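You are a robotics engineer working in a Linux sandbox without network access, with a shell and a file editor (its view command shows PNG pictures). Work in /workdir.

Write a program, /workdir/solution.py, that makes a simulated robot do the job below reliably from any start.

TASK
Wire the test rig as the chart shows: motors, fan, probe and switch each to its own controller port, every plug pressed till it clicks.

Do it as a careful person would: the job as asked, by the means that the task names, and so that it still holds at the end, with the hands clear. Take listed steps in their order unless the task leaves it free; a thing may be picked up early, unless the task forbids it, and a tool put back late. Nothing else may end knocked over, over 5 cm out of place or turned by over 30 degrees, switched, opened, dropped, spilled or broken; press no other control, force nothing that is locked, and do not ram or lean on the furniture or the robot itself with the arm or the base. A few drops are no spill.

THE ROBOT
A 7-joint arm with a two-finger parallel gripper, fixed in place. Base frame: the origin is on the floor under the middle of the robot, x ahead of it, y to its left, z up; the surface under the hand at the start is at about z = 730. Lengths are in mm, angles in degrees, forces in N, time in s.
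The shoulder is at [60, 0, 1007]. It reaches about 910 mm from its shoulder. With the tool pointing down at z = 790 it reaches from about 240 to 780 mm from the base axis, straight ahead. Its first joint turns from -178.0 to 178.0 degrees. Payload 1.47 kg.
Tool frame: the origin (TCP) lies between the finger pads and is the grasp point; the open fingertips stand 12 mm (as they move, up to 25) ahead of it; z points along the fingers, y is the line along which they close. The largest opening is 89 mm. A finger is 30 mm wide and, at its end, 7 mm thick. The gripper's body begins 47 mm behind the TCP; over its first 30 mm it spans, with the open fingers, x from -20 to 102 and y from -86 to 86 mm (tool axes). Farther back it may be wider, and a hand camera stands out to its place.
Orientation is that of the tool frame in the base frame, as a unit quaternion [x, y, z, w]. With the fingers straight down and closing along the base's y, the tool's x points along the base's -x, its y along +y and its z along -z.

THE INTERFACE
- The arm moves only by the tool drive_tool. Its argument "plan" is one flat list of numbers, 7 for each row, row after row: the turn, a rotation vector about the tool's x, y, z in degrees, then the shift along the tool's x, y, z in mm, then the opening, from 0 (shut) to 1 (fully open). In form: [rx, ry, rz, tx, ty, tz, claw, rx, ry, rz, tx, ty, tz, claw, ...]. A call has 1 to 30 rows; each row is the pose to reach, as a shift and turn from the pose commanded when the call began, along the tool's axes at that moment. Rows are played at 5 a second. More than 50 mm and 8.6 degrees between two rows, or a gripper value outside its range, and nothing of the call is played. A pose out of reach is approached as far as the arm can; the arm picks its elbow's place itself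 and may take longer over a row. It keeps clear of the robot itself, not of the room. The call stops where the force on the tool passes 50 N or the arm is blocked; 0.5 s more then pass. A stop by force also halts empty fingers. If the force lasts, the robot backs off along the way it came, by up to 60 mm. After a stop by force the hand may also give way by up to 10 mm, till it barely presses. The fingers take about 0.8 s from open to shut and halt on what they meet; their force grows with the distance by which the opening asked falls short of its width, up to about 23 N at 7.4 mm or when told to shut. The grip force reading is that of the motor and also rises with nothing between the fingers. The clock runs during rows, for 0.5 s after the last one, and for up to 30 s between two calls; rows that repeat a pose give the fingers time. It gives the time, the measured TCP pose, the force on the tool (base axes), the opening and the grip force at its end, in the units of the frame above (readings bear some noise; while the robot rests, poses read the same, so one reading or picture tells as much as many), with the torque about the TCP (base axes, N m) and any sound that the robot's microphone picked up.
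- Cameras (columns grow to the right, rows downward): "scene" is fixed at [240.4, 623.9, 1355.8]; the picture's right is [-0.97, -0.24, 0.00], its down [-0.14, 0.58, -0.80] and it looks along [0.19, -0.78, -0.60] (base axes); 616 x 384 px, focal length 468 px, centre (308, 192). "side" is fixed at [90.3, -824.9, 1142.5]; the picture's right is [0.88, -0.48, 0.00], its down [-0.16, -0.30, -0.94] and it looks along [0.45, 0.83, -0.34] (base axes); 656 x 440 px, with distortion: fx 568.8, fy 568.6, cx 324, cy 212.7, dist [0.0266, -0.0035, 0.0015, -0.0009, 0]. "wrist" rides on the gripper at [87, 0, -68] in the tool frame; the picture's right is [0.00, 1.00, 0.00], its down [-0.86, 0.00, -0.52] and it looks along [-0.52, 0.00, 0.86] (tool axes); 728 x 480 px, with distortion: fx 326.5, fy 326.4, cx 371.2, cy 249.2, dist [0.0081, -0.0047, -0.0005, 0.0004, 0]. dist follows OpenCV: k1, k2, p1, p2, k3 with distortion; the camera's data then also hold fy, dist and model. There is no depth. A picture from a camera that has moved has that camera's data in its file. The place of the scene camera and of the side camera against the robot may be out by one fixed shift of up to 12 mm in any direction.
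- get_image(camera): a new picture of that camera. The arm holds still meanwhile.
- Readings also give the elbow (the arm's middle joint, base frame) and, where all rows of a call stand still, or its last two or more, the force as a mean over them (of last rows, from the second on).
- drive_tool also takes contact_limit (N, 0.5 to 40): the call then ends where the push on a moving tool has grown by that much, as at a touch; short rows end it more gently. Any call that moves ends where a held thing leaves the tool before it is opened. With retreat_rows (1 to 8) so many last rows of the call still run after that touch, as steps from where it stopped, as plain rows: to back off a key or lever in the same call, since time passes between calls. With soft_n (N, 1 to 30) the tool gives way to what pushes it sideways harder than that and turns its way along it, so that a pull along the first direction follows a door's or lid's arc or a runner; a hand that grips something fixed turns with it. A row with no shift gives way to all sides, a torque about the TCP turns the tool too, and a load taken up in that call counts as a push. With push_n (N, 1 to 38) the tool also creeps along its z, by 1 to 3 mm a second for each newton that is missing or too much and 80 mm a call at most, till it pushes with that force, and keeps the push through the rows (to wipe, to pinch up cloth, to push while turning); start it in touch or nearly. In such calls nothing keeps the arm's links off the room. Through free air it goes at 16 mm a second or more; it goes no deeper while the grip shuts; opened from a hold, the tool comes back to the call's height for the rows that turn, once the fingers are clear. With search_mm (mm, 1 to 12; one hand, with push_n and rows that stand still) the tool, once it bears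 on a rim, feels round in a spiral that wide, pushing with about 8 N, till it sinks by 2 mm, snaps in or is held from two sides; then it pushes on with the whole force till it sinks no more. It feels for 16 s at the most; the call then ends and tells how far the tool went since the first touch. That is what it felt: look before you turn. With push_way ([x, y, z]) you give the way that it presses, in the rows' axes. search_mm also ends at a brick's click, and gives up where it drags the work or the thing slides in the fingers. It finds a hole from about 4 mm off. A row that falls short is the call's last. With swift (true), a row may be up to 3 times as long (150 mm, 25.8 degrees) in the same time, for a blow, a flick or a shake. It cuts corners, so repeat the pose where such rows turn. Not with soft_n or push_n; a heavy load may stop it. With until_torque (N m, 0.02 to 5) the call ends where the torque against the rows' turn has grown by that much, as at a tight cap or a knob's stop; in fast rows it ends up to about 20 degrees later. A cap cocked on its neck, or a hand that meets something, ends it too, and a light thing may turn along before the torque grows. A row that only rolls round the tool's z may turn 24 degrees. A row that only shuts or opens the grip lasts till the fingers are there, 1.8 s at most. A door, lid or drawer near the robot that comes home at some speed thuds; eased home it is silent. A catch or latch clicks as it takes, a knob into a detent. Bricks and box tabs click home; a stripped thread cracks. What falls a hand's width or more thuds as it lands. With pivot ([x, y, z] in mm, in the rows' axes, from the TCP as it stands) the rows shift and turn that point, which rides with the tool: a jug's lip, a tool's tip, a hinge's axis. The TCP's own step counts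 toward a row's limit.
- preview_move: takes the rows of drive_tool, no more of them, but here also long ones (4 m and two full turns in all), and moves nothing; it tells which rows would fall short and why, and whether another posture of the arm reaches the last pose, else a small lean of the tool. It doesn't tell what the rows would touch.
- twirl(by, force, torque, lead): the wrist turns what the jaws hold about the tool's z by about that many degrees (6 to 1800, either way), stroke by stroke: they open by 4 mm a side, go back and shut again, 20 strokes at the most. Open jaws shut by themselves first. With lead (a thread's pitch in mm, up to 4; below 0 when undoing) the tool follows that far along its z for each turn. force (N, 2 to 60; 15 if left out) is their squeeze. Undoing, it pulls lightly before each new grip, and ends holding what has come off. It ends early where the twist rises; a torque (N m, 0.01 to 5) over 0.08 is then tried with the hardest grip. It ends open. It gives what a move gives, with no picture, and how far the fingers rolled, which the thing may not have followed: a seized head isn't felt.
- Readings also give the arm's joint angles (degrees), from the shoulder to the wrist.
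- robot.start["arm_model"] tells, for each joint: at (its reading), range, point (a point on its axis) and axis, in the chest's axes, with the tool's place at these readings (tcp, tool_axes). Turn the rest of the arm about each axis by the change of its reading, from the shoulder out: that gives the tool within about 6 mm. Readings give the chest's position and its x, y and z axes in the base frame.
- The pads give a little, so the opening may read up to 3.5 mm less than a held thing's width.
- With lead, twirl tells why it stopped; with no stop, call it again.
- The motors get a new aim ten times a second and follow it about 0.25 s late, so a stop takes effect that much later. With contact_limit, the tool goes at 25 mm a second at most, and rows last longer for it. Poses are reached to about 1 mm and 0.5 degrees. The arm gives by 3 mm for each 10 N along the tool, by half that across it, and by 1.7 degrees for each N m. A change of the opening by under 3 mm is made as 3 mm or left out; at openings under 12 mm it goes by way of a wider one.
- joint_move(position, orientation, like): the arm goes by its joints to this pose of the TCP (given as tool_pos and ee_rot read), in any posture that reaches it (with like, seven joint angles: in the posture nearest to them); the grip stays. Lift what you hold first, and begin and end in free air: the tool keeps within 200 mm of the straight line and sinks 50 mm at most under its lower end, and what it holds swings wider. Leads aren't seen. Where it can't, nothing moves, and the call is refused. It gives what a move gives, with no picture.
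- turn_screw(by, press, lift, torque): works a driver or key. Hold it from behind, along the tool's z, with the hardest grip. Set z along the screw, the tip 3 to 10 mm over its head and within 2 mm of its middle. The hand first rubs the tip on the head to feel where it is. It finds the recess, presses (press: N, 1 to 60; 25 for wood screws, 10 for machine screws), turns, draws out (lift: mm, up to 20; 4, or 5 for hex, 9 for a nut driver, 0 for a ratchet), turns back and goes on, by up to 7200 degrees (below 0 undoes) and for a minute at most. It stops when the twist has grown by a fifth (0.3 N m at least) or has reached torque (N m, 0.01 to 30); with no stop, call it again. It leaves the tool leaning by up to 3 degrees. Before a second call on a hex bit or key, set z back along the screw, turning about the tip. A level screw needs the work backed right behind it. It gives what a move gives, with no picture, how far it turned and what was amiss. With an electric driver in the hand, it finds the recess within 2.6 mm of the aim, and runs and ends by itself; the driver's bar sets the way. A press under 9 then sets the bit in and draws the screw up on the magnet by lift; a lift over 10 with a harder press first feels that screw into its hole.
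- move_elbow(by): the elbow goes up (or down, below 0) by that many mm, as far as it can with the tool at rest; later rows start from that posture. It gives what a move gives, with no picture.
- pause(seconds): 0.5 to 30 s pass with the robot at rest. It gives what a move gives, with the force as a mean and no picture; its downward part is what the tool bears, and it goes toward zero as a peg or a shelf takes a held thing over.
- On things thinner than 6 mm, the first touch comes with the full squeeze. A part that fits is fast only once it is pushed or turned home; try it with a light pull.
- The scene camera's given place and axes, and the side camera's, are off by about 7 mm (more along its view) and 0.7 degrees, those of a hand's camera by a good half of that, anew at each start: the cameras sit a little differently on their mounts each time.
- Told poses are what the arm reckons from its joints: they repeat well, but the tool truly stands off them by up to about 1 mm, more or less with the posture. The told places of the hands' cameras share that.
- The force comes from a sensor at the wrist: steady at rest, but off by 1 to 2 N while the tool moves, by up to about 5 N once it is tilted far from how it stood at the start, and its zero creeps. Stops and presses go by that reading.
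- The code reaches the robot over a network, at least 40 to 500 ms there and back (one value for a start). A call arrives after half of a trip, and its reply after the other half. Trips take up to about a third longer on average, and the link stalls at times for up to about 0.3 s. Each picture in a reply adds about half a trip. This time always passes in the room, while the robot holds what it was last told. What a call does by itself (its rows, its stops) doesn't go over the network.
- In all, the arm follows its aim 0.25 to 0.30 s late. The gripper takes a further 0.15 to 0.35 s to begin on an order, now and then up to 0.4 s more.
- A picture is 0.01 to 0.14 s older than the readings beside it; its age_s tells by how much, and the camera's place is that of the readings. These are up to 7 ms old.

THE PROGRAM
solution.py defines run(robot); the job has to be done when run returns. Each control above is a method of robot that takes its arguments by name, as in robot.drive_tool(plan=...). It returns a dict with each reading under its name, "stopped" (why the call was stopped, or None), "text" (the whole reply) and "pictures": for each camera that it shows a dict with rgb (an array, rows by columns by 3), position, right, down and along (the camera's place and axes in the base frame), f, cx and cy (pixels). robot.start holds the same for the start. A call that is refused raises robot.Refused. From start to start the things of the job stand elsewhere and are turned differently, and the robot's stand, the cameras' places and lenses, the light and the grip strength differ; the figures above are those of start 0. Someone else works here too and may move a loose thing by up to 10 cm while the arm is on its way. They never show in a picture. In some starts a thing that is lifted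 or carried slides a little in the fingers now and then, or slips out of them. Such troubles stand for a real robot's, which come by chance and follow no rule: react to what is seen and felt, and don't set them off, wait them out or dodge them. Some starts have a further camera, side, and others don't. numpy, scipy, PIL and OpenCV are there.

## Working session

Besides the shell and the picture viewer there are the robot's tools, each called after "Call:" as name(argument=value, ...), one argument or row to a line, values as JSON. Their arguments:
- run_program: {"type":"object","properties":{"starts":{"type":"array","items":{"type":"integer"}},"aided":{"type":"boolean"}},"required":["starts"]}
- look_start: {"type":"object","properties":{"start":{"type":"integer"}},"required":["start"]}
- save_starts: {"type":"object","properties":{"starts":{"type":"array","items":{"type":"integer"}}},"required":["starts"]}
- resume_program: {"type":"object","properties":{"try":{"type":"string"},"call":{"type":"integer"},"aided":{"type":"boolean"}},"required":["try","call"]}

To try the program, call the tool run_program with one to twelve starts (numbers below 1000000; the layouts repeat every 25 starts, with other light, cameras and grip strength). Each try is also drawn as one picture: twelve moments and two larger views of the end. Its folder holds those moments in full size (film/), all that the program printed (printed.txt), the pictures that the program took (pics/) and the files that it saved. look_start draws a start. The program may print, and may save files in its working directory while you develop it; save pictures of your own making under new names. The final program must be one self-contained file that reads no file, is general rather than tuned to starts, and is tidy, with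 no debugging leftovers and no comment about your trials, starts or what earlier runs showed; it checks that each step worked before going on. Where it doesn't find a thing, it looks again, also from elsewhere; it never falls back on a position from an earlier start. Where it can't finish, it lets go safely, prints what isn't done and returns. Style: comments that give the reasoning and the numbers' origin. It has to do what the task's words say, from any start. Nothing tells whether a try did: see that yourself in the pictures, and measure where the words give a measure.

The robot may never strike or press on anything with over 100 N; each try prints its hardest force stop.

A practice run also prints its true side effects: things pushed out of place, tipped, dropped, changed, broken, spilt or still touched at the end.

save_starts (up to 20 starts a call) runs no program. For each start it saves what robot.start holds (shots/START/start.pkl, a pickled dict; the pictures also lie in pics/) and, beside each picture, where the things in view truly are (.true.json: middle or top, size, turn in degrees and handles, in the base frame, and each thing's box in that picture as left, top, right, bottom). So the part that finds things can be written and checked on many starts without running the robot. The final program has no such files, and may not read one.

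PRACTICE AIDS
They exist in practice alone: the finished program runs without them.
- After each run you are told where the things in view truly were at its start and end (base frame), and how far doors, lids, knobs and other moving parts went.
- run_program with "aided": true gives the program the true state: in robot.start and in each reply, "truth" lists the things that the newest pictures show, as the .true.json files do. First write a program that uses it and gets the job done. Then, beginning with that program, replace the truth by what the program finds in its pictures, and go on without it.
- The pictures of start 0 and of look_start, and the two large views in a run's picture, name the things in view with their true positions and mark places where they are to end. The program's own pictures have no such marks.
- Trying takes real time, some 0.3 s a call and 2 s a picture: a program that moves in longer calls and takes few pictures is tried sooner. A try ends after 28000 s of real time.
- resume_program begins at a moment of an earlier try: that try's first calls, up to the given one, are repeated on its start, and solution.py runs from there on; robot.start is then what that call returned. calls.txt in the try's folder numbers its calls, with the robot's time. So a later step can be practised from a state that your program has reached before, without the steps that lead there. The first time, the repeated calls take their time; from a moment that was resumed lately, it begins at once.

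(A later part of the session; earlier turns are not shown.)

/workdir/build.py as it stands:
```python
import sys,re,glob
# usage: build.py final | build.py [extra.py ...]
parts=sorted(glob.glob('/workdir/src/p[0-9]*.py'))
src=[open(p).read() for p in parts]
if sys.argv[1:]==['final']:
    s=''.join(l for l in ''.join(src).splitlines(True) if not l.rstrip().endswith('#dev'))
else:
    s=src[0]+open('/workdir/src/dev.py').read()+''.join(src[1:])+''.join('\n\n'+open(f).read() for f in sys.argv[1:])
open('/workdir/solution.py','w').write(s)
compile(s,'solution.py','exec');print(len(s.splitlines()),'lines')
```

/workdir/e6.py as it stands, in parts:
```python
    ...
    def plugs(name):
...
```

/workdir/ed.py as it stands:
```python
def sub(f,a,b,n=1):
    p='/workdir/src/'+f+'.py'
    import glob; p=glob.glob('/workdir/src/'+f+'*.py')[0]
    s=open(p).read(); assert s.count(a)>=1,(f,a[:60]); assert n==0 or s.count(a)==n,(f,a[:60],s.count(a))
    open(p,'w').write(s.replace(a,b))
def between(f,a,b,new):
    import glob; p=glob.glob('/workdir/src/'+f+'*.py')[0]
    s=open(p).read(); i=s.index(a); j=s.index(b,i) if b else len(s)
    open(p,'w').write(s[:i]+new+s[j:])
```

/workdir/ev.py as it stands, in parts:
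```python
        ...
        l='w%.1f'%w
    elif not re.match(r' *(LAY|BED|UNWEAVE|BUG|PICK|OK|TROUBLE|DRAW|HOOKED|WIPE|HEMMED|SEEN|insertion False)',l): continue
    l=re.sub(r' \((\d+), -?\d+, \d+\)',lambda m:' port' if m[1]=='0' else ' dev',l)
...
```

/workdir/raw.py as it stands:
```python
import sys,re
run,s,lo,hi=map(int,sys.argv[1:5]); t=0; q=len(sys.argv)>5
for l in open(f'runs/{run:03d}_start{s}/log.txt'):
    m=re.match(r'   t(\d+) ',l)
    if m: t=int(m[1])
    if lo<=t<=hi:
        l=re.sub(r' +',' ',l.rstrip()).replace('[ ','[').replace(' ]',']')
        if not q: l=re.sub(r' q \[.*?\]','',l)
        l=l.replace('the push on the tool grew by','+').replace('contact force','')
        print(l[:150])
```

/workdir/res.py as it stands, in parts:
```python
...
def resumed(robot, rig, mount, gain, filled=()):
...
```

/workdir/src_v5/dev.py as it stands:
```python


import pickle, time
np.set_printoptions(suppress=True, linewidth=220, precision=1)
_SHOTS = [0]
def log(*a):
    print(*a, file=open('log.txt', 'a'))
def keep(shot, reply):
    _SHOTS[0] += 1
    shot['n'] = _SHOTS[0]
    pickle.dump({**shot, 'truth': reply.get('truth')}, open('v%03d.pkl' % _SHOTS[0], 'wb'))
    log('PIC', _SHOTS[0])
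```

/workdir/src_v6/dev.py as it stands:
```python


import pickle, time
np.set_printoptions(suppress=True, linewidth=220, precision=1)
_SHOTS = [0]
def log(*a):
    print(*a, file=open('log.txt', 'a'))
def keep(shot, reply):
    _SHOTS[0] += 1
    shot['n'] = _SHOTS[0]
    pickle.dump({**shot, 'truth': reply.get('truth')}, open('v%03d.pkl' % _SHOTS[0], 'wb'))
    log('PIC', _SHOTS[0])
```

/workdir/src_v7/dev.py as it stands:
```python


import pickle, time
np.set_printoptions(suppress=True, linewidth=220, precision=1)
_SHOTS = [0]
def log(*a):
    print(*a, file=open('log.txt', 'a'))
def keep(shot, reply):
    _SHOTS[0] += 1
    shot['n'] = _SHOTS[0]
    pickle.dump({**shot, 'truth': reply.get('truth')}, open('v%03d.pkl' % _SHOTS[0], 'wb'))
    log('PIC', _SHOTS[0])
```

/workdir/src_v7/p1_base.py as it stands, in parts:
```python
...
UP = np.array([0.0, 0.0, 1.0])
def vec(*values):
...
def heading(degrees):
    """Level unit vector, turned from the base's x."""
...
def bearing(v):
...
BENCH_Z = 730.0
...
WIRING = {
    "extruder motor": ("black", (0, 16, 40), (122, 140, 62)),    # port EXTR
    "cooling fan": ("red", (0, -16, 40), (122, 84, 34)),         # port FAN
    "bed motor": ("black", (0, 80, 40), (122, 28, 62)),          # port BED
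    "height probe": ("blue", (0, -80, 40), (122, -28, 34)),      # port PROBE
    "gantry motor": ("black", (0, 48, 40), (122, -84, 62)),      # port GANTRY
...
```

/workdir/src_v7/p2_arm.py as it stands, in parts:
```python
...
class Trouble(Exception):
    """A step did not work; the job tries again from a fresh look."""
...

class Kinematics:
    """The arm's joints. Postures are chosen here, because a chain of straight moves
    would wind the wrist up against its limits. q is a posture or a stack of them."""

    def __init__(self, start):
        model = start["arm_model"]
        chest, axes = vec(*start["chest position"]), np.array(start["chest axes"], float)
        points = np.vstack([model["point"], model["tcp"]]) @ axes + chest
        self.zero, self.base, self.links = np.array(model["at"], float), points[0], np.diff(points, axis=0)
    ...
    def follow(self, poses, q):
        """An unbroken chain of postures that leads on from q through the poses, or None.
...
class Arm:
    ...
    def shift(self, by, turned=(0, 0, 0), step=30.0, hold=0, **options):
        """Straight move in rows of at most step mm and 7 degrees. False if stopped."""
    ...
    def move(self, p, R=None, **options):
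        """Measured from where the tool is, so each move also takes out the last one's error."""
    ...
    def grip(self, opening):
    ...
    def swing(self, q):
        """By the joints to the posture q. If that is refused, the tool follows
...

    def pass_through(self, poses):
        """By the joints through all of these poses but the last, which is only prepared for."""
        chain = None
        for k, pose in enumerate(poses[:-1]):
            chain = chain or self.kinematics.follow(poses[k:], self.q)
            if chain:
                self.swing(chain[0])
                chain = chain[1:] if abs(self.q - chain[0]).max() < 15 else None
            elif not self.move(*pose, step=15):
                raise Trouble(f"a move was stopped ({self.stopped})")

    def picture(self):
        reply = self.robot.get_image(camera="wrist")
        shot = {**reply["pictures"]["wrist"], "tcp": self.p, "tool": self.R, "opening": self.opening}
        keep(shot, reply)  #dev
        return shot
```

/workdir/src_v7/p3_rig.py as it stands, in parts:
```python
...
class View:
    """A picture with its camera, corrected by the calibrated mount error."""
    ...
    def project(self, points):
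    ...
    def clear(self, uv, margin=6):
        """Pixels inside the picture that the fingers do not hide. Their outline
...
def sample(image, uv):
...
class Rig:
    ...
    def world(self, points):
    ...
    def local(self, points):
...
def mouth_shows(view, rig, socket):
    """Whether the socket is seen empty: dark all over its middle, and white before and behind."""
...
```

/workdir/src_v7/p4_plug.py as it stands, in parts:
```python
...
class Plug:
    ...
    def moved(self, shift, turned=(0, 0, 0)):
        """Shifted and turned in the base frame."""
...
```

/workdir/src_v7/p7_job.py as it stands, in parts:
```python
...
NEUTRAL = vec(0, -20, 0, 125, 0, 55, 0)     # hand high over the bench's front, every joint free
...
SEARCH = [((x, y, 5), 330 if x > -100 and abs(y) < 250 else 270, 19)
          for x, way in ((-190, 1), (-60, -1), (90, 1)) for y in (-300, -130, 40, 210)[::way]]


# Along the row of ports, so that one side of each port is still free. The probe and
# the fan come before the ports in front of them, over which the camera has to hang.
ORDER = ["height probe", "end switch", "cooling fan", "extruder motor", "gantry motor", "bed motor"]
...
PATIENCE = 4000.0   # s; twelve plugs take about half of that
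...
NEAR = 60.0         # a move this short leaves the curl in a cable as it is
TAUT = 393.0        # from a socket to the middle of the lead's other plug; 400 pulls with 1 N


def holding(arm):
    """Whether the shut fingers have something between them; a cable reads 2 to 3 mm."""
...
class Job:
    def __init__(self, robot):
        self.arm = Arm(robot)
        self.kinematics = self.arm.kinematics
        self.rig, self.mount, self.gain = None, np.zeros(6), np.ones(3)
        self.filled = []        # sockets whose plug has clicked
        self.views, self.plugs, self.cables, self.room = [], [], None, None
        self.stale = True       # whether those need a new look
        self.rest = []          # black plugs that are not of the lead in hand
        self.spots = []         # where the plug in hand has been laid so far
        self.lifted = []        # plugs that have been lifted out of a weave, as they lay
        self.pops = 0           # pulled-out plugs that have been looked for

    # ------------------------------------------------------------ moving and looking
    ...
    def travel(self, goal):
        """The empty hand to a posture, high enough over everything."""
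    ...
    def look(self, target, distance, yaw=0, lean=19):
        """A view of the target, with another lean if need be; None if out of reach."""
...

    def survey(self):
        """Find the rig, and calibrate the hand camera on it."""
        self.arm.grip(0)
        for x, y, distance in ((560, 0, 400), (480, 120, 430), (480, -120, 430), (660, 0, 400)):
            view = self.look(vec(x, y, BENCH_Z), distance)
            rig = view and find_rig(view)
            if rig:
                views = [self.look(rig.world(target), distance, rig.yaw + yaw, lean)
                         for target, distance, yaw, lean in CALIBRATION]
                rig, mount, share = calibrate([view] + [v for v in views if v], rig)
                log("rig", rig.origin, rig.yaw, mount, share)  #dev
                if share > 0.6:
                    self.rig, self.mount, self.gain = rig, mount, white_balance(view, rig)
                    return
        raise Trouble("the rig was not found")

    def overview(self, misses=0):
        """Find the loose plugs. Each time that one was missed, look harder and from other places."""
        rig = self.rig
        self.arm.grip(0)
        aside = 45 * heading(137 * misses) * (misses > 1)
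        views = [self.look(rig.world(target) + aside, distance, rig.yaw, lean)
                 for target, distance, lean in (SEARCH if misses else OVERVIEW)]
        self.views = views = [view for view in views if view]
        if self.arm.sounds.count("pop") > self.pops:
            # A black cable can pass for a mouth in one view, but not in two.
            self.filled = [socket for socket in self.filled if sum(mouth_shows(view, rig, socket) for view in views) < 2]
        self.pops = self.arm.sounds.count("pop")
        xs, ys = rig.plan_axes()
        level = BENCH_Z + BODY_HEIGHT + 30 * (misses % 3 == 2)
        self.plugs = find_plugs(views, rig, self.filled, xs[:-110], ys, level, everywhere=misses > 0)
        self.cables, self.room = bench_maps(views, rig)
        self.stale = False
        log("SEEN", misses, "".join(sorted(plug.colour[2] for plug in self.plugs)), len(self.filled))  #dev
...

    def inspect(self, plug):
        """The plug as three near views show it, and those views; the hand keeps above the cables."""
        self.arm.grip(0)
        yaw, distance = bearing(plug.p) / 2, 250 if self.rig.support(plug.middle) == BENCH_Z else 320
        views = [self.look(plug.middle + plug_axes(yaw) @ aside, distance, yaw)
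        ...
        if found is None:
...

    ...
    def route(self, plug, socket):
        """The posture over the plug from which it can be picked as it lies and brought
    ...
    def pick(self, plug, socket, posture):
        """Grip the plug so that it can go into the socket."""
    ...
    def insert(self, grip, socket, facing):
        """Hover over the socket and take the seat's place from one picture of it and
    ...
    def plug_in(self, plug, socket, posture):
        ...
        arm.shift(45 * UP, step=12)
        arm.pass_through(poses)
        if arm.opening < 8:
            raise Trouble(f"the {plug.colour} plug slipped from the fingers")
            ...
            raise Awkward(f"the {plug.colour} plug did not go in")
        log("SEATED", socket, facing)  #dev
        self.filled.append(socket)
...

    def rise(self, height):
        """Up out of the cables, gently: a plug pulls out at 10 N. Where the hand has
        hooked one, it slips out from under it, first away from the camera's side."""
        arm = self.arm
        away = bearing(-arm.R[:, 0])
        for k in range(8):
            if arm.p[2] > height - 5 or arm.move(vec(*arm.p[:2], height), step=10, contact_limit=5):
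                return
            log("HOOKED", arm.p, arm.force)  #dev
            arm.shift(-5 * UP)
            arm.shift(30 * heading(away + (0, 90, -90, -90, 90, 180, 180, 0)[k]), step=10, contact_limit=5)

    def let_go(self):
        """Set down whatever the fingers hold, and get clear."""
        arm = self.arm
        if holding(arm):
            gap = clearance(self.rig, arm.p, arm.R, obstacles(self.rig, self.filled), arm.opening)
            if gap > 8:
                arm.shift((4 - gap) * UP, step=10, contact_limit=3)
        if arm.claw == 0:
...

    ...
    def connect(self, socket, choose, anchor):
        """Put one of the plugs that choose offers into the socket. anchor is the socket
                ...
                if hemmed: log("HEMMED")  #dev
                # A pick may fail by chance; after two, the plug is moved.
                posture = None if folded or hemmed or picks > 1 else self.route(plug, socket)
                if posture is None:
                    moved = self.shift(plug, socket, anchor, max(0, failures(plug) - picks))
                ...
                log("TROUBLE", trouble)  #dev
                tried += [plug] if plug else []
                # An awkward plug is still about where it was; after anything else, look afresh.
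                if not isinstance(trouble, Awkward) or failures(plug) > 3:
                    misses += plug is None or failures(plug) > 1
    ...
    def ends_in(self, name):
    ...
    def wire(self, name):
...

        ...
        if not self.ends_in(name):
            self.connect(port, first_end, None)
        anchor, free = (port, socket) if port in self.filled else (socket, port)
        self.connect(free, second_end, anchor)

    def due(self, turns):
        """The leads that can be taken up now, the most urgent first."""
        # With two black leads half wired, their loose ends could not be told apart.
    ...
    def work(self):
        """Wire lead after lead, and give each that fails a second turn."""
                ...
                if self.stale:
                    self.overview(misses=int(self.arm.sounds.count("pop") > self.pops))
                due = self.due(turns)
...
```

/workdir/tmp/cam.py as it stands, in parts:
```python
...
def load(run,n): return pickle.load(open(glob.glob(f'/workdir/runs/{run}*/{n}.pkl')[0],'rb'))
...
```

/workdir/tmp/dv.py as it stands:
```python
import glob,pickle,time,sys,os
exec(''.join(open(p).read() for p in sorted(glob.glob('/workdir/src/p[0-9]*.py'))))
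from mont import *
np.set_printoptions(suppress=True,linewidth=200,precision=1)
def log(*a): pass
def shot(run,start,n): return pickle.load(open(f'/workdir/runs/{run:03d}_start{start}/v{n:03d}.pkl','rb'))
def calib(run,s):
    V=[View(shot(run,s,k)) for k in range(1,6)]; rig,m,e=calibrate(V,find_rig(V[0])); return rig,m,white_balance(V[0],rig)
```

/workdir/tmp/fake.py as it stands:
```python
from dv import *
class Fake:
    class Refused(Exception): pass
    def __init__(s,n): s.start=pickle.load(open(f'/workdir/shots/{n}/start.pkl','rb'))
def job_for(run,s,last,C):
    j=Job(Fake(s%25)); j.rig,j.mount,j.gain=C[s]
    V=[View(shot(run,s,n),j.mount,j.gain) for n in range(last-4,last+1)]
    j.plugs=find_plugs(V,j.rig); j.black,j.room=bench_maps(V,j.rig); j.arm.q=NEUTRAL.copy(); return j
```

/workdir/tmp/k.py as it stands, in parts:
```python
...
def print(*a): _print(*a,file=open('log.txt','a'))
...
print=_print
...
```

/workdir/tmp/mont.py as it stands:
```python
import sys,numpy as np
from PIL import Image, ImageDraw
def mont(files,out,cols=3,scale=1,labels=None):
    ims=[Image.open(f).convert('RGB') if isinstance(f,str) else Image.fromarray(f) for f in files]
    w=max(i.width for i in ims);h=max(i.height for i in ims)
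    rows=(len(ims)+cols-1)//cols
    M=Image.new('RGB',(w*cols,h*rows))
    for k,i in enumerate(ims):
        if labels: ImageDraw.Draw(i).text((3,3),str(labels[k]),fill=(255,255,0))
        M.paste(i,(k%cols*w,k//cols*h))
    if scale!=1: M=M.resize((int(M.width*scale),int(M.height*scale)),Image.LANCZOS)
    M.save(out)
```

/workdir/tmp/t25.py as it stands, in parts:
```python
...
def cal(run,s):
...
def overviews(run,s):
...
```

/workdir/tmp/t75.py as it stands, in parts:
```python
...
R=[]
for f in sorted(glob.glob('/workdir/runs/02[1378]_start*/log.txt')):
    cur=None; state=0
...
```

```bash
cd /workdir/tmp; cat > t80.py <<'E'
from t25 import *
from collections import Counter
def one(a):
    run,s=a; rig,m,g=cal(run,s); out=[]
    for last,filled,txt in overviews(run,s):
        if txt[0]!='0': continue
        V=[View(shot(run,s,k),m,g) for k in range(last-4,last+1)]
        for _,port,dev in WIRING.values():
            for so in (port,dev):
                out.append((run,s,last,so,so in filled,sum(mouth_shows(v,rig,so) for v in V)))
    return out
if __name__=='__main__':
    A=[(28,s) for s in (76,79,80,84,85,88,90,92,93,95,97)]+[(27,s) for s in (77,78,81,83,87)]
    R=sum(Pool(2).map(one,A),[])
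    for port in (1,0):
        for f in (True,False):
            print('port' if port else 'dev','filled' if f else 'empty',sorted(Counter(int(r[5]) for r in R if r[4]==f and (r[3][0]==0)==port).items()))
    print([r[2:] for r in R if r[1]==88 and r[3]==(0,-16,40)])
    print([r for r in R if r[4] and r[5]])
E
time python t80.py
```

```text
port filled [(0, 764), (1, 58)]
port empty [(1, 227), (2, 321), (3, 124)]
dev filled [(0, 724)]
dev empty [(1, 14), (2, 167), (3, 589)]
[(11, (0, -16, 40), False, np.int64(1)), (24, (0, -16, 40), False, np.int64(1)), (41, (0, -16, 40), False, np.int64(1)), (53, (0, -16, 40), False, np.int64(1)), (70, (0, -16, 40), False, np.int64(1)), (87, (0, -16, 40), True, np.int64(1)), (95, (0, -16, 40), True, np.int64(1)), (134, (0, -16, 40), True, np.int64(1)), (146, (0, -16, 40), True, np.int64(1)), (158, (0, -16, 40), True, np.int64(1)), (168, (0, -16, 40), True, np.int64(1)), (180, (0, -16, 40), True, np.int64(0)), (192, (0, -16, 40), True, np.int64(1)), (250, (0, -16, 40), True, np.int64(1)), (267, (0, -16, 40), True, np.int64(1))]
[(28, 76, 96, (0, -48, 40), True, np.int64(1)), (28, 76, 120, (0, 16, 40), True, np.int64(1)), (28, 76, 132, (0, 16, 40), True, np.int64(1)), (28, 76, 142, (0, 16, 40), True, np.int64(1)), (28, 76, 154, (0, 16, 40), True, np.int64(1)), (28, 76, 154, (0, 48, 40), True, np.int64(1)), (28, 76, 171, (0, 16, 40), True, np.int64(1)), (28, 76, 181, (0, 16, 40), True, np.int64(1)), (28, 76, 181, (0, -48, 40), True, np.int64(1)), (28, 76, 193, (0, 16, 40), True, np.int64(1)), (28, 76, 210, (0, 16, 40), True, np.int64(1)), (28, 76, 210, (0, 48, 40), True, np.int64(1)), (28, 79, 186, (0, 80, 40), True, np.int64(1)), (28, 79, 203, (0, 80, 40), True, np.int64(1)), (28, 80, 139, (0, 48, 40), True, np.int64(1)), (28, 80, 151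, (0, -16, 40), True, np.int64(1)), (28, 80, 161, (0, -16, 40), True, np.int64(1)), (28, 80, 161, (0, 48, 40), True, np.int64(1)), (28, 80, 173, (0, -16, 40), True, np.int64(1)), (28, 80, 173, (0, 80, 40), True, np.int64(1)), (28, 80, 185, (0, -16, 40), True, np.int64(1)), (28, 84, 195, (0, 80, 40), True, np.int64(1)), (28, 85, 183, (0, 80, 40), True, np.int64(1)), (28, 85, 200, (0, 80, 40), True, np.int64(1)), (28, 88, 87, (0, -16, 40), True, np.int64(1)), (28, 88, 95, (0, -16, 40), True, np.int64(1)), (28, 88, 134, (0, -16, 40), True, np.int64(1)), (28, 88, 146, (0, -16, 40), True, np.int64(1)), (28, 88, 158, (0, -16, 40), True, np.int64(1)), (28, 88, 168, (0, -16, 40), True, np.int64(1)), (28, 88, 192, (0, -16, 40), True, np.int64(1)), (28, 88, 250, (0, -16, 40), True, np.int64(1)), (28, 88, 267, (0, -16, 40), True, np.int64(1)), (28, 88, 267, (0, 80, 40), True, np.int64(1)), (28, 90, 134, (0, 48, 40), True, np.int64(1)), (28, 90, 146, (0, 48, 40), True, np.int64(1)), (28, 90, 156, (0, 48, 40), True, np.int64(1)), (28, 90, 168, (0, 48, 40), True, np.int64(1)), (28, 90, 185, (0, 80, 40), True, np.int64(1)), (28, 90, 185, (0, 48, 40), True, np.int64(1)), (28, 92, 161, (0, 48, 40), True, np.int64(1)), (28, 92, 171, (0, 48, 40), True, np.int64(1)), (28, 92, 201, (0, 48, 40), True, np.int64(1)), (28, 97, 139, (0, 48, 40), True, np.int64(1)), (28, 97, 151, (0, 48, 40), True, np.int64(1)), (28, 97, 161, (0, 48, 40), True, np.int64(1)), (28, 97, 173, (0, 80, 40), True, np.int64(1)), (28, 97, 173, (0, 48, 40), True, np.int64(1)), (28, 97, 190, (0, 80, 40), True, np.int64(1)), (28, 97, 190, (0, 48, 40), True, np.int64(1)), (27, 77, 115, (0, -48, 40), True, np.int64(1)), (27, 77, 149, (0, 48, 40), True, np.int64(1)), (27, 77, 166, (0, -16, 40), True, np.int64(1)), (27, 77, 176,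 (0, -16, 40), True, np.int64(1)), (27, 77, 188, (0, -16, 40), True, np.int64(1)), (27, 77, 200, (0, -16, 40), True, np.int64(1)), (27, 87, 200, (0, 80, 40), True, np.int64(1)), (27, 87, 217, (0, 80, 40), True, np.int64(1))]
real	1m15.600s
user	2m12.671s
sys	0m5.312s
```

```bash
cd /workdir/tmp; cat sh.py; python sh.py 28 96:117 96:127 96:136 96:137; cd ..; python ev.py 21 17 2100 2500; python raw.py 21 17 2222 2240 q | cut -c1-150
```

```text
import sys,pickle,cv2,numpy as np
from mont import mont
run=int(sys.argv[1]); L=[]
for a in sys.argv[2:]:
    s,n=map(int,a.split(':'))
    im=pickle.load(open(f'/workdir/runs/{run:03d}_start{s}/v{n:03d}.pkl','rb'))['rgb'].copy(); cv2.putText(im,a,(5,20),0,.7,(255,0,255),2); L.append(im)
mont(L,'/workdir/tmp/a.png',cols=2)
2145 p345 !! found no way to lay black out | COOLING | 2188 p353 PICK red y-110 d2 r1 [-127 -13 4] dev | 2232 p356 POP | 2235 p356 POP | OK | 2334 p369 SEEN 1 aaaaad 5 | GANTRY | BED | EXTRUDER | GANTRY | BED
 t2222 [303.3 36.7 794.] F [1. 0. -0.2] op 14.0 q [75 -40 -88 155 -26 56 141]
 t2223 [288.7 2.7 791.1] F [1.1 0.3 -0.6] op 14.0 q [75 -34 -92 151 -20 62 153]
 t2225 [366.7 1.5 841.] F [0.9 0.4 -0.5] op 14.0 q [56 -27 -67 152 -12 51 159]
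 t2228 [468.9 90.5 970.4] F [0.6 0.4 -0.3] op 14.0 q [45 -31 -36 151 -11 30 162]
refused [102.8 71.3 -108.4 130.1 79.1 67.5 146.4]
 t2231 [422.9 50. 808.2] F [0. -1.2 3.5] op 14.0 q [46 2 -42 144 17 42 158]
 t2232 [456.3 9.3 813.6] F [-0.7 7.5 6.4] op 14.8 q [67 10 -66 140 16 41 176] pop, pop
 t2235 [548.2 116.5 967.] F [0.7 0.2 -0.5] op 14.8 q [117 36 -106 134 48 36 161] pop
```

View /workdir/tmp/a.png

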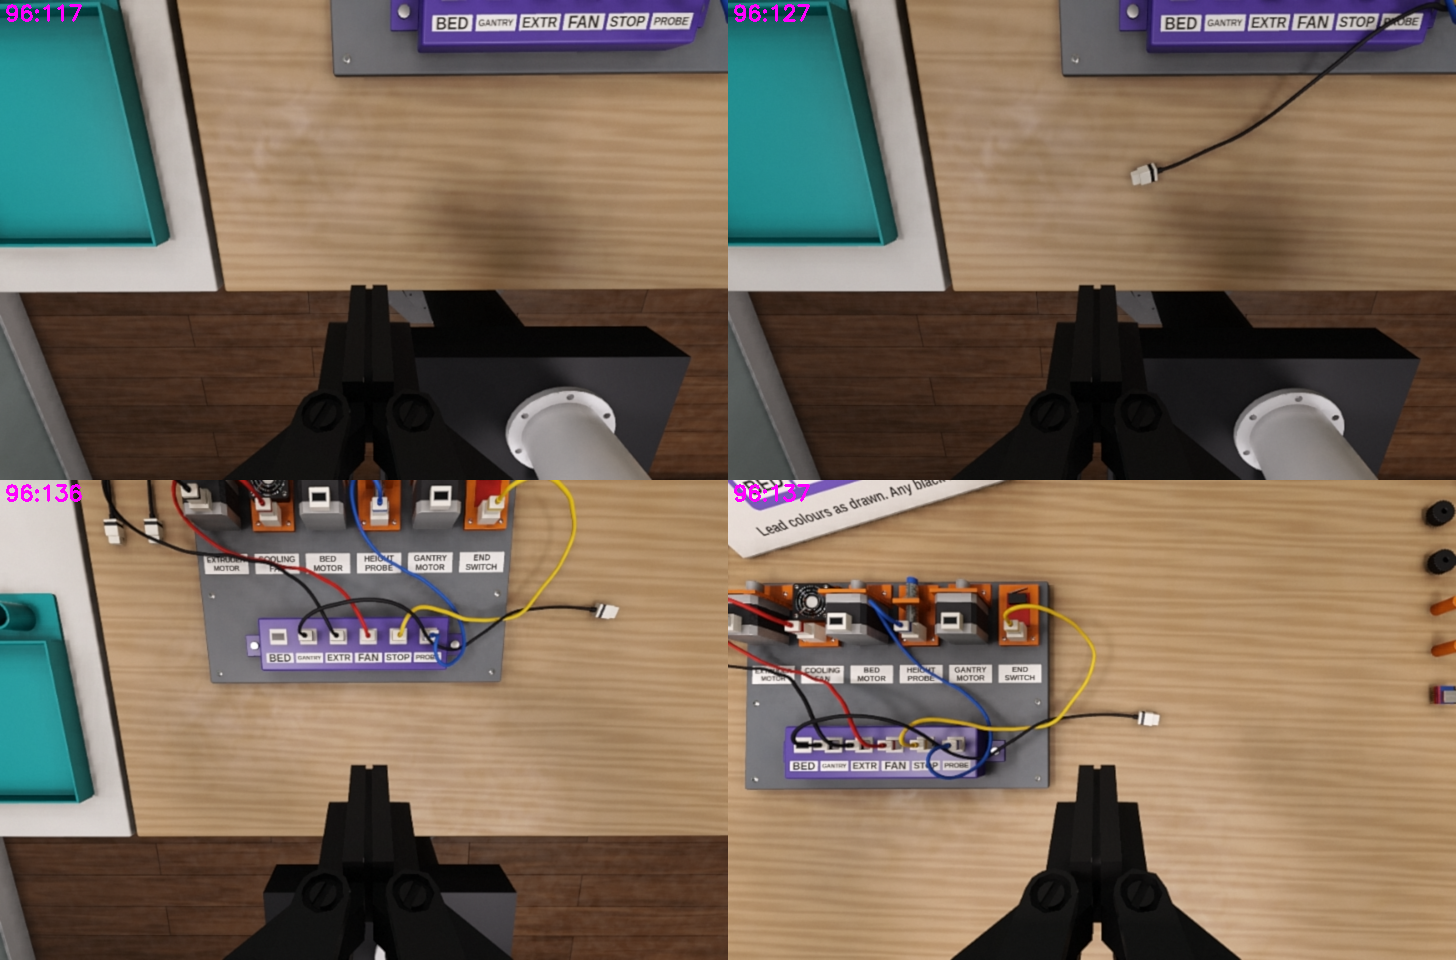

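```bash
cd /workdir; python - <<'E'
import glob
bad=0;n=0
for f in sorted(glob.glob('/workdir/runs/02[1378]_start*/log.txt')):
    L=open(f).read().splitlines()
    sn=sum(l.count('snap') for l in L if l.startswith('   t') and not l.startswith('   touch')); se=sum(l.startswith('SEATED') for l in L); n+=1
    if sn!=se: print(f,sn,se)
print(n)
from ed import *
sub('p7','''# Along the row of ports, so that''','''# Rig-frame target and lean of the views that tell empty sockets from full ones. Seen
# aslant, a plug hides the rim behind it, so a black one cannot pass for a mouth.
RECOUNT = [((x, y, 40), lean) for x, lean in ((0, 2), (122, 36), (0, 36)) for y in (-60, 60)]

# Along the row of ports, so that''')
sub('p7','''for y in (-300, -130, 40, 210)[::way]]


''','''for y in (-300, -130, 40, 210)[::way]]

''')
sub('p7','''        self.pops = 0           # pulled-out plugs that have been looked for
''','')
sub('p7','''    def survey(self):
        """Find the rig, and calibrate the hand camera on it."""
        self.arm.grip(0)
''','''    def shut(self):
        """Shut fingers catch no cable on the way; but they must not shut on one, or on a plug."""
        for _ in range(3):
            self.arm.grip(0)
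            if not holding(self.arm):
                return
            log("NOT EMPTY")  #dev
            self.arm.grip(self.arm.opening + 10)
            self.rise(self.arm.p[2] + 60)

    def survey(self):
        """Find the rig, and calibrate the hand camera on it."""
        self.shut()
''')
sub('p7','''    def overview(self, misses=0):
        """Find the loose plugs. Each time that one was missed, look harder and from other places."""
        rig = self.rig
        self.arm.grip(0)
''','''    def pulled_out(self):
        """How many of the plugs that count as home have been heard to pop out again."""
        return max(0, len(self.filled) - self.arm.sounds.count("snap") + self.arm.sounds.count("pop"))

    def recount(self):
        """Find the sockets that have lost their plug. A cable can pass for a mouth in one view, but not in two."""
        rig = self.rig
        views = [self.look(rig.world(target), 340, rig.yaw, lean) for target, lean in RECOUNT]
        votes = {socket: sum(mouth_shows(view, rig, socket) for view in views if view) for socket in self.filled}
        log("RECOUNT", votes)  #dev
        for socket in sorted(votes, key=votes.get, reverse=True)[:self.pulled_out()]:
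            if votes[socket] > 1:
                self.filled.remove(socket)

    def overview(self, misses=0):
        """Find the loose plugs. Each time that one was missed, look harder and from other places."""
        rig = self.rig
        self.shut()
        if self.pulled_out():
            self.recount()
            misses = max(misses, 1)
''')
sub('p7','''        if self.arm.sounds.count("pop") > self.pops:
            # A black cable can pass for a mouth in one view, but not in two.
            self.filled = [socket for socket in self.filled if sum(mouth_shows(view, rig, socket) for view in views) < 2]
        self.pops = self.arm.sounds.count("pop")
''','')
sub('p7','''the hand keeps above the cables."""
        self.arm.grip(0)
''','''the hand keeps above the cables."""
        self.shut()
''')
sub('p7','''                    arm.grip(0)
                    self.travel(chain[0])
''','''                    self.shut()
                    self.travel(chain[0])
''')
sub('p7','''self.overview(misses=int(self.arm.sounds.count("pop") > self.pops))''','self.overview()')
between('p7','    def rise(self, height):','    def let_go(self):','''    def rise(self, height):
        """Up out of the cables, gently: a plug pulls out at 10 N."""
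        arm = self.arm
        away = bearing(-arm.R[:, 0])
        for k in range(8):
            if arm.p[2] < height - 5:
                arm.move(vec(*arm.p[:2], height), step=10, contact_limit=5)
            if arm.p[2] > height - 20:
                return
            log("HOOKED" if arm.stopped else "SHORT", arm.p, arm.force)  #dev
            if arm.stopped:
                # The hand has hooked a cable; it slips out from under it, first away from the camera's side.
                arm.shift(-5 * UP)
                arm.shift(30 * heading(away + (0, 90, -90, -90, 90, 180, 180, 0)[k]), step=10, contact_limit=5)
            else:
                # The wrist is straight and has lost a freedom; it bends as the hand turns upright.
                arm.shift(20 * UP, 28 * np.cross(UP, arm.R[:, 2]), step=10, contact_limit=5)

''')
sub('p7','''                # A pick may fail by chance; after two, the plug is moved.
                posture = None if folded or hemmed or picks > 1 else self.route(plug, socket)
''','''                # Beside the rig a lead lies under the arches of those that are wired, and would lift them.
                beneath = anchor and self.rig.local(plug.middle)[0] > -40
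                # A pick may fail by chance; after two, the plug is moved.
                posture = None if folded or hemmed or beneath or picks > 1 else self.route(plug, socket)
''')
E
sed -i 's/HOOKED|WIPE/HOOKED|SHORT|NOT EMPTY|RECOUNT|SNAG|WIPE/' ev.py; grep -n "stale" src/p7*
```

```text
48
47:        self.stale = True       # whether those need a new look
159:        self.stale = False
507:        self.stale = True
559:        self.stale, self.spots = True, []
577:                    if self.stale:
606:                    plug, picks, self.stale = None, 0, True
610:                plug, self.stale = None, True; self.let_go()  #dev
677:        self.stale = True
737:                if self.stale:
```

```bash
cd /workdir; python - <<'E'
from ed import *
sub('p2','''class Kinematics:''','''class Snag(Awkward):
    """Carried from where it lay, a plug's lead catches on something."""


class Kinematics:''')
between('p2','    def pass_through(self, poses):','    def picture(self):','''    def pass_through(self, poses, pull=np.inf):
        """By the joints through all of these poses but the last, which is only prepared for.
        Returns the poses passed: it ends early where the force on the tool is over pull."""
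        chain = None
        for k, pose in enumerate(poses[:-1]):
            if k and np.linalg.norm(self.force) > pull:
                return poses[:k]
            chain = chain or self.kinematics.follow(poses[k:], self.q)
            if chain:
                self.swing(chain[0])
                chain = chain[1:] if abs(self.q - chain[0]).max() < 15 else None
            elif not self.move(*pose, step=15):
                raise Trouble(f"a move was stopped ({self.stopped})")
        return poses[:-1]

''')
between('p7','''        arm.pass_through(poses)
        if arm.opening < 8:''','''        log("SEATED"''','''        passed = arm.pass_through(poses, SNAG)
        if arm.opening < 8:
            raise Trouble(f"the {plug.colour} plug slipped from the fingers")
        snagged = len(passed) < len(poses) - 1
        if snagged: log("SNAG", arm.force)  #dev
        if snagged or raised or not self.insert(grip, socket, facing):
            self.rise(passed[-1][0][2])
            if arm.opening > 8:
                arm.pass_through([*passed[::-1], pick])
                arm.move(pick[0] + UP, pick[1], step=5, contact_limit=4)
            raise (Snag if snagged else Awkward)(f"the {plug.colour} plug did not go in")
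''')
sub('p7','''400 pulls with 1 N
''','''400 pulls with 1 N
SNAG = 6.5          # N; the tilted hand reads up to 4.5 by itself, and a plug pulls out at 10
''')
sub('p7','''                tried += [plug] if plug else []
''','''                tried += [plug] if plug else []
                picks += isinstance(trouble, Snag)
''')
sub('p7','''# A pick may fail by chance; after two, the plug is moved.''','''# A pick may fail by chance; after two, or one snag, the plug is moved.''')
sub('p7','''            self.connect(port, first_end, None)
        anchor, free = (port, socket) if port in self.filled else (socket, port)
        self.connect(free, second_end, anchor)
''','''            self.connect(port, first_end, None)
            self.overview()
        if self.ends_in(name) == 1:
            anchor, free = (port, socket) if port in self.filled else (socket, port)
            self.connect(free, second_end, anchor)
''')
E
grep -n "^4[01][0-9] " runs/028_start88/calls.txt | head -20; python raw.py 028 96 1085 1130 | grep -v "^ plug\|travel" | cut -c1-120 | head -30; awk '$2>1080 && $2<1120' runs/028_start96/calls.txt; grep -h "^rig " runs/028_start88/log.txt runs/028_start96/log.txt; ls tmp/cal_28_*
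```

```text
400:400 775.1 s drive_tool
401:401 778.2 s drive_tool
402:402 779.3 s drive_tool
403:403 781.5 s drive_tool
404:404 784.2 s drive_tool
405:405 786.6 s drive_tool
406:406 789.2 s drive_tool
407:407 791.2 s drive_tool
408:408 791.5 s get_image
409:409 793.8 s drive_tool
410:410 796.0 s drive_tool
411:411 796.3 s get_image
412:412 799.6 s joint_move
413:413 799.9 s get_image
414:414 801.7 s joint_move
415:415 801.9 s get_image
416:416 804.7 s joint_move
417:417 804.9 s get_image
418:418 813.3 s joint_move
419:419 813.6 s get_image
 t1085 [477.8 133.3 798.4] F [-2.2 0.2 9.5] op 13.9 snap
 press [0.6 0.2] depth 7.1 push 8.9 ['snap']
 insertion True (-0.3, 0) 1
SEATED (0, 48, 40) 180
 t1087 [477.7 133.3 798.4] F [-0.3 0.1 0.5] op 24.0
 t1095 [477.2 131.3 975.9] F [-0.4 0. 0.4] op 24.0
 t1097 [477.3 131.3 975.8] F [-0.4 0.2 0.3] op 0.0
 t1099 [477.2 130.8 1196.1] F [-0.3 0.1 0.5] op 0.0
 t1103 [417.1 64.7 1263.] F [-0.5 0.2 0.1] op 0.0
 t1105 [417.3 65.2 1042.5] F [-0.1 -0.4 0.1] op 0.0
PIC 136
 t1107 [471.6 -145.2 1010.7] F [-0.4 0.3 0.4] op 0.0
PIC 137
 t1110 [472.3 285.5 1011.2] F [-0.4 -0.1 0.] op 0.0
PIC 138
 t1111 [330.5 225.4 968.6] F [-0.5 -0.1 0.3] op 0.0
PIC 139
 t1113 [330.1 -95.2 968.1] F [-0.3 0.4 0.7] op 0.0
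PIC 140
SEEN 0 aaa 9
 t1122 [431.8 -124.2 893.2] F [-0.3 0. 0.6] op 0.0
PIC 141
 t1124 [412. -230.5 892.8] F [-0.6 0. 0.4] op 0.0
PIC 142
 t1128 [500.4 -193. 893.] F [-0.4 0.1 0.3] op 0.0
PIC 143
 INSPECT <black [525.5 -197.4 736.5] y-98 d-0 r17 s0.80> [28.3 -282.6 6.5] 3 moved [0.1 -0.3 0.7]
PICK <black [525.5 -197.4 736.5] y-98 d-0 r17 s0.80> [28.3 -282.6 6.5] (122, -84, 62)
672 1080.8 s drive_tool
673 1081.8 s drive_tool
674 1082.8 s drive_tool
675 1083.8 s drive_tool
676 1084.8 s drive_tool
677 1087.0 s drive_tool
678 1094.8 s drive_tool
679 1096.9 s drive_tool
680 1098.7 s joint_move
681 1103.2 s joint_move
682 1104.8 s joint_move
683 1104.9 s get_image
684 1106.9 s joint_move
685 1107.0 s get_image
686 1109.8 s joint_move
687 1109.9 s get_image
688 1111.2 s joint_move
689 1111.3 s get_image
690 1113.1 s joint_move
691 1113.2 s get_image
rig [447.8 -14.6 730. ] 0.018746721432332216 [ 1.9  1.1 -4.2  0.   0.1  0. ] 0.9457478005865103
rig [497.4  85.1 730. ] -0.04329754059454387 [ 1.5  3.   4.1  0.1 -0.2  0.3] 0.9396551724137931
tmp/cal_28_76.pkl
tmp/cal_28_79.pkl
tmp/cal_28_80.pkl
tmp/cal_28_84.pkl
tmp/cal_28_85.pkl
tmp/cal_28_88.pkl
tmp/cal_28_90.pkl
tmp/cal_28_92.pkl
tmp/cal_28_93.pkl
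tmp/cal_28_95.pkl
tmp/cal_28_97.pkl
```

```bash
cd /workdir; python - <<'E'
import pickle
txt='''
def run(robot):
    t = robot.start["time"]
    W = WIRING
    if t < 1000:
        job = resumed(robot, *CAL88, [s for n in ("height probe", "end switch") for s in W[n][1:]] + [W["cooling fan"][1]])
    else:
        job = resumed(robot, *CAL96, [s for n in ORDER[:4] for s in W[n][1:]] + [W["gantry motor"][1]])
    job.arm.sounds = ["snap"] * len(job.filled)
    if t < 780:
        job.rise(BENCH_Z + 250); job.shut(); print(job.arm.p, job.arm.q, job.arm.sounds); job.travel(NEUTRAL); print(job.arm.sounds)
        job.recount()
        return
    if t < 1000:
        job.arm.sounds.append("pop"); job.arm.claw = 0
        job.look(job.rig.world((-120, 0, 5)), 300)
        job.let_go()
        global PATIENCE; PATIENCE = 1200
    job.work()
    job.travel(NEUTRAL)
    print(len(job.filled), "".join(s[0] for s in job.arm.sounds), "loose", len(job.plugs))
'''
c=''.join(f'CAL{s} = {[x.tolist() for x in pickle.load(open(f"tmp/cal_28_{s}.pkl","rb"))]}\n' for s in (88,) )
import subprocess
subprocess.run('cd tmp; python -c "from t25 import *; cal(28,96)"',shell=True)
c=''.join(f'CAL{s} = {[x.tolist() for x in pickle.load(open(f"tmp/cal_28_{s}.pkl","rb"))]}\n' for s in (88,96) )
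open('x88.py','w').write(c+txt)
E
python build.py res.py x88.py
```

```text
2033 lines
```

Call:
resume_program(
  try="028_start88",
  call=401,
)

```text
start 88: the program ran to its end; ended at 811 s after 20 calls; force stops 0; side effects: none; picture: runs/029_start88/film.png
truly, at the start (base frame, mm): black motor lead middle [652.0, 240.0, 732.0]; motor lead plug middle [539.0, 249.0, 735.0], turned -83.0 degrees; motor lead plug middle [545.0, 206.0, 735.0], turned -83.0 degrees; red fan lead middle [236.0, -25.0, 732.0]; fan lead plug middle [234.0, 187.0, 735.0], turned -180.0 degrees; fan lead plug middle [237.0, -236.0, 735.0], turned 0.0 degrees; black motor lead middle [284.0, 8.0, 732.0]; motor lead plug middle [292.0, 219.0, 735.0], turned 178.0 degrees; motor lead plug middle [278.0, -203.0, 735.0], turned -2.0 degrees; blue probe lead middle [336.0, -85.0, 733.0]; probe lead plug middle [364.0, 124.0, 735.0], turned 174.0 degrees; probe lead plug middle [316.0, -296.0, 735.0], turned -2.0 degrees; black motor lead middle [559.0, -348.0, 732.0]; motor lead plug middle [482.0, -265.0, 735.0], turned -126.0 degrees; motor lead plug middle [456.0, -301.0, 735.0], turned -126.0 degrees; yellow switch lead middle [332.0, -102.0, 732.0]
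truly, at the end (base frame, mm): black motor lead middle [652.0, 240.0, 732.0]; motor lead plug middle [539.0, 249.0, 735.0], turned -83.0 degrees; motor lead plug middle [545.0, 206.0, 735.0], turned -83.0 degrees; red fan lead middle [401.0, 69.0, 779.0]; fan lead plug middle [231.0, 142.0, 735.0], turned -111.0 degrees; fan lead plug middle [448.0, -31.0, 782.0], turned -90.0 degrees; black motor lead middle [286.0, 10.0, 732.0]; motor lead plug middle [289.0, 222.0, 735.0], turned 177.0 degrees; motor lead plug middle [278.0, -202.0, 735.0], turned -2.0 degrees; blue probe lead middle [501.0, -75.0, 774.0]; probe lead plug middle [570.0, -43.0, 772.0], turned -89.0 degrees; probe lead plug middle [448.0, -95.0, 778.0], turned -89.0 degrees; black motor lead middle [559.0, -348.0, 732.0]; motor lead plug middle [482.0, -265.0, 735.0], turned -126.0 degrees; motor lead plug middle [456.0, -301.0, 735.0], turned -126.0 degrees; yellow switch lead middle [476.0, -109.0, 779.0]
[428.  -30.7 979.3] [-98.8  19.9 109.6 118.8 153.6 -55.3  22. ] ['snap', 'snap', 'snap', 'snap', 'snap']
['snap', 'snap', 'snap', 'snap', 'snap']
```

```bash
cd /workdir; cat runs/029_start88/log.txt | cut -c1-200; cat runs/029_start88/printed.txt; tail -22 runs/029_start88/calls.txt; ls runs/029_start88/film
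```

```text
   t777 [427.9 -30.6 802.8] F [1.  0.3 0.1] op 24.1 q [-34   1  38 147 143  -4  39]  
   t778 [427.9 -30.6 802.8] F [1.1 0.3 0.1] op 24.1 q [-34   1  38 147 143  -4  39]  
SHORT [427.9 -30.6 802.8] [1.1 0.3 0.1]
   t780 [428.1 -30.6 823.3] F [ 1.   0.4 -0.2] op 24.1 q [-63  17  69 134 143 -30  34]  
   t788 [428.  -30.6 979.4] F [ 0.8  0.4 -0.5] op 24.1 q [-99  20 110 119 154 -55  22]  
   t790 [428.  -30.7 979.3] F [ 0.8  0.5 -0.5] op 0.0 q [-99  20 110 119 154 -55  22]  
travel 1 -4
   t795 [ 515.6   -0.3 1080.6] F [ 0.8  0.7 -0.6] op 0.0 q [  0 -20   0 125   0  55   0]  
travel 1 16
   t797 [ 462.4  -74.6 1023.7] F [ 0.4  0.3 -1. ] op 0.0 q [ -9 -15  -2 123   0  70 -10]  
PIC 1
travel 1 16
   t799 [ 462.7   45.9 1024.5] F [ 0.5  0.2 -0.7] op 0.0 q [ -3 -16   8 124   2  70   5]  
PIC 2
travel 1 3
   t802 [440.1 -74.3 989.3] F [ 1.2 -0.2 -0.3] op 0.0 q [ 34 -57 -49 158 -57  38  26]  
PIC 3
travel 1 3
   t804 [439.8  45.4 989.2] F [1.3 0.1 0.2] op 0.0 q [ 47 -50 -38 158 -60  41  51]  
PIC 4
travel 1 4
refused [-30.6 -79.6   3.4 175.4  24.9  54.1 -38.3]
   t806 [385.6 -16.8 997.8] F [1.2 0.1 0. ] op 0.0 q [ 40 -70 -37 162 -51  58  36]  
   t808 [340.7 -47.5 997.3] F [ 1.2  0.5 -0.2] op 0.0 q [ 31 -85 -36 166 -47  67  26]  
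   t809 [317.5 -74.6 988.8] F [ 1.1  0.6 -0.2] op 0.0 q [ 22 -99 -39 172 -51  71  17]  
PIC 5
travel 1 70
   t811 [317.7  44.8 989.2] F [ 1.4  0.1 -0.1] op 0.0 q [ 46 -90 -21 174 -47  69  48]  
PIC 6
RECOUNT {(0, -80, 40): np.int64(0), (122, -28, 34): np.int64(0), (0, -48, 40): np.int64(0), (122, -140, 34): np.int64(0), (0, -16, 40): np.int64(0)}
[428.  -30.7 979.3] [-98.8  19.9 109.6 118.8 153.6 -55.3  22. ] ['snap', 'snap', 'snap', 'snap', 'snap']
['snap', 'snap', 'snap', 'snap', 'snap']
399 773.3 s drive_tool
400 774.5 s drive_tool
401 777.4 s drive_tool
402 778.4 s drive_tool
403 780.5 s drive_tool
404 787.6 s drive_tool
405 789.9 s drive_tool
406 795.4 s joint_move
407 796.8 s joint_move
408 797.1 s get_image
409 798.8 s joint_move
410 799.0 s get_image
411 801.5 s joint_move
412 801.8 s get_image
413 803.5 s joint_move
414 803.8 s get_image
415 806.2 s drive_tool
416 807.6 s drive_tool
417 808.8 s drive_tool
418 809.1 s get_image
419 810.9 s joint_move
420 811.2 s get_image
00_0s.png
01_32s.png
02_76s.png
03_100s.png
04_148s.png
05_186s.png
06_267s.png
07_340s.png
08_474s.png
09_586s.png
10_765s.png
11_811s.png
```

```bash
cd /workdir/tmp; cat > t81.py <<'E'
from t25 import *
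rig,m,g=cal(28,88)
V=[View(shot(29,88,k),m,g) for k in range(1,7)]
for _,port,dev in WIRING.values():
    for socket in (port,dev):
        r=[]
        for view in V:
            uv = view.project(rig.world(socket + np.array([[(x, y, 0) for y in (-2, 0, 2)] for x in (-1.5, 0, 1.5, -5.8, 5.8)])))
            light = sample(view.light, uv); r.append((light[3:].min() - light[:3].max()) if view.clear(uv).all() else np.nan)
        print(socket,np.round(r,1))
E
python t81.py; python sh.py 29 88:1 88:3 88:5 88:6
```

```text
(0, 16, 40) [0.9 1.7 0.2 nan 1.6 1.7]
(122, 140, 62) [1.4 0.9 1.5 1.5 1.6 1.4]
(0, -16, 40) [-1.1 -1.4  nan -0.4 -1.   0.2]
(122, 84, 34) [0.9 1.3 1.5 1.7 1.5 1.2]
(0, 80, 40) [ 0.3  1.3 -0.1  nan  1.6  1.6]
(122, 28, 62) [1.  1.7 1.5 1.7 1.6 1.6]
(0, -80, 40) [-1.4 -0.4  nan -0.4 -1.4 -0.7]
(122, -28, 34) [-0.4 -0.4 -1.7 -0.3  0.2  0.1]
(0, 48, 40) [ 0.4  1.6 -0.1  nan  1.6  1.7]
(122, -84, 62) [1.8 1.4 1.7 1.8 1.8 1.6]
(0, -48, 40) [-1.2 -0.3  nan -0.4 -1.3 -0.5]
(122, -140, 34) [-0.4 -0.5 -0.7 -0.5  0.1 -0.6]
```

View /workdir/tmp/a.png

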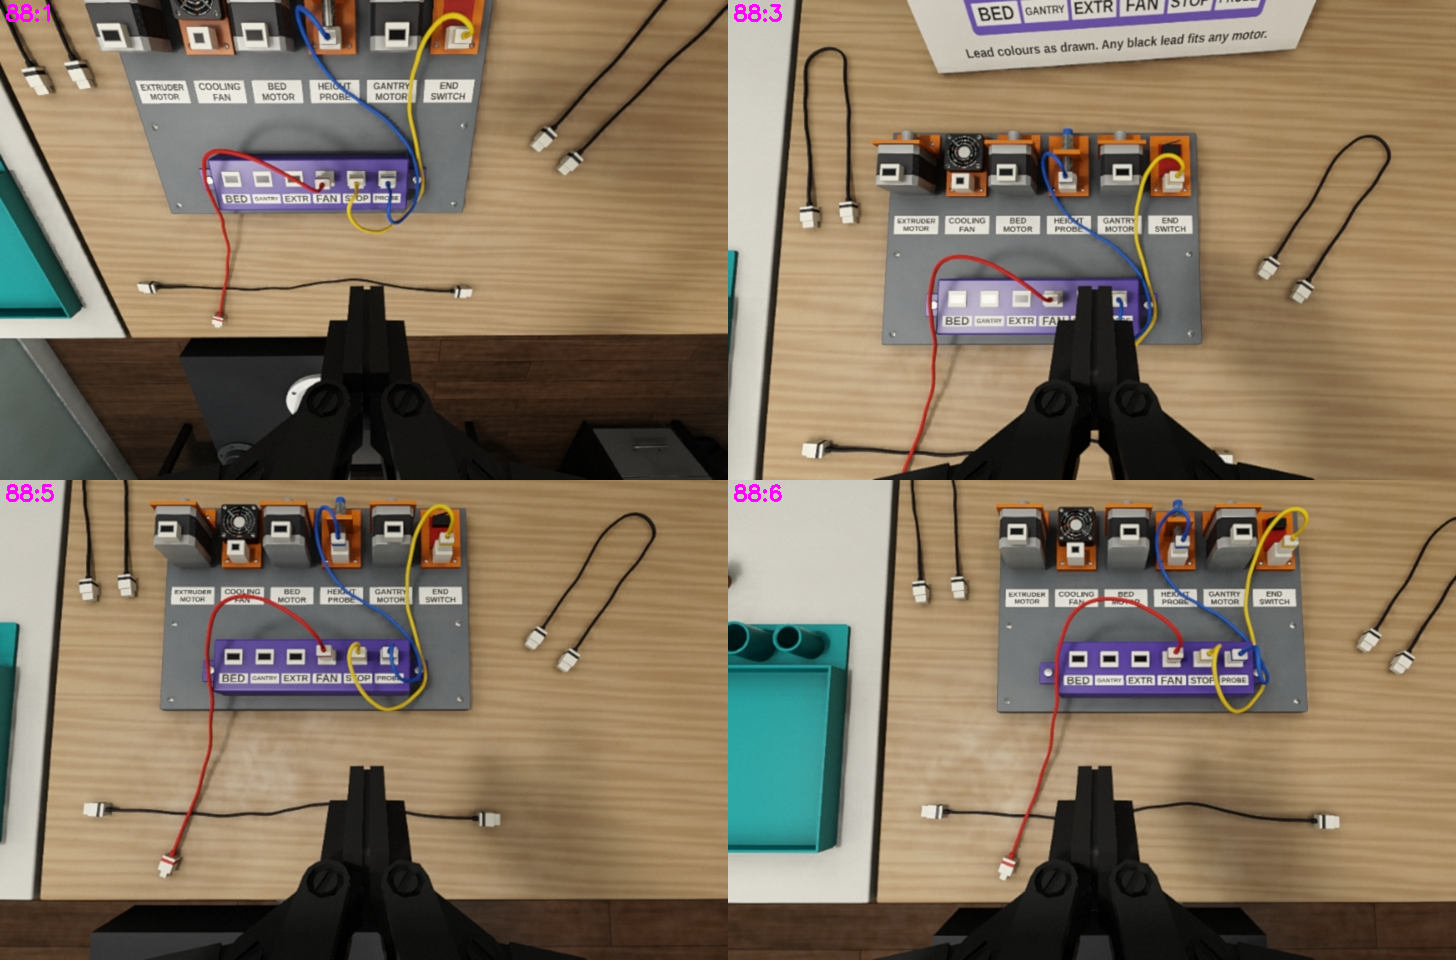

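```bash
cd /workdir; python - <<'E'
s=open('x88.py').read()
i=s.index('    if t < 780:'); j=s.index('    job.work()')
s=s[:i]+'''    if t < 1000:
        arm = job.arm
        arm.grip(0); arm.shift(20 * UP, 28 * np.cross(UP, arm.R[:, 2]), step=10); job.rise(BENCH_Z + 250)
        if "pop" not in arm.sounds: arm.sounds.append("pop")
        job.look(job.rig.world((-120, 0, 5)), 300)
        job.let_go()
        global PATIENCE; PATIENCE = 1350
'''+s[j:]
open('x88.py','w').write(s)
E
python build.py res.py x88.py
```

```text
2031 lines
```

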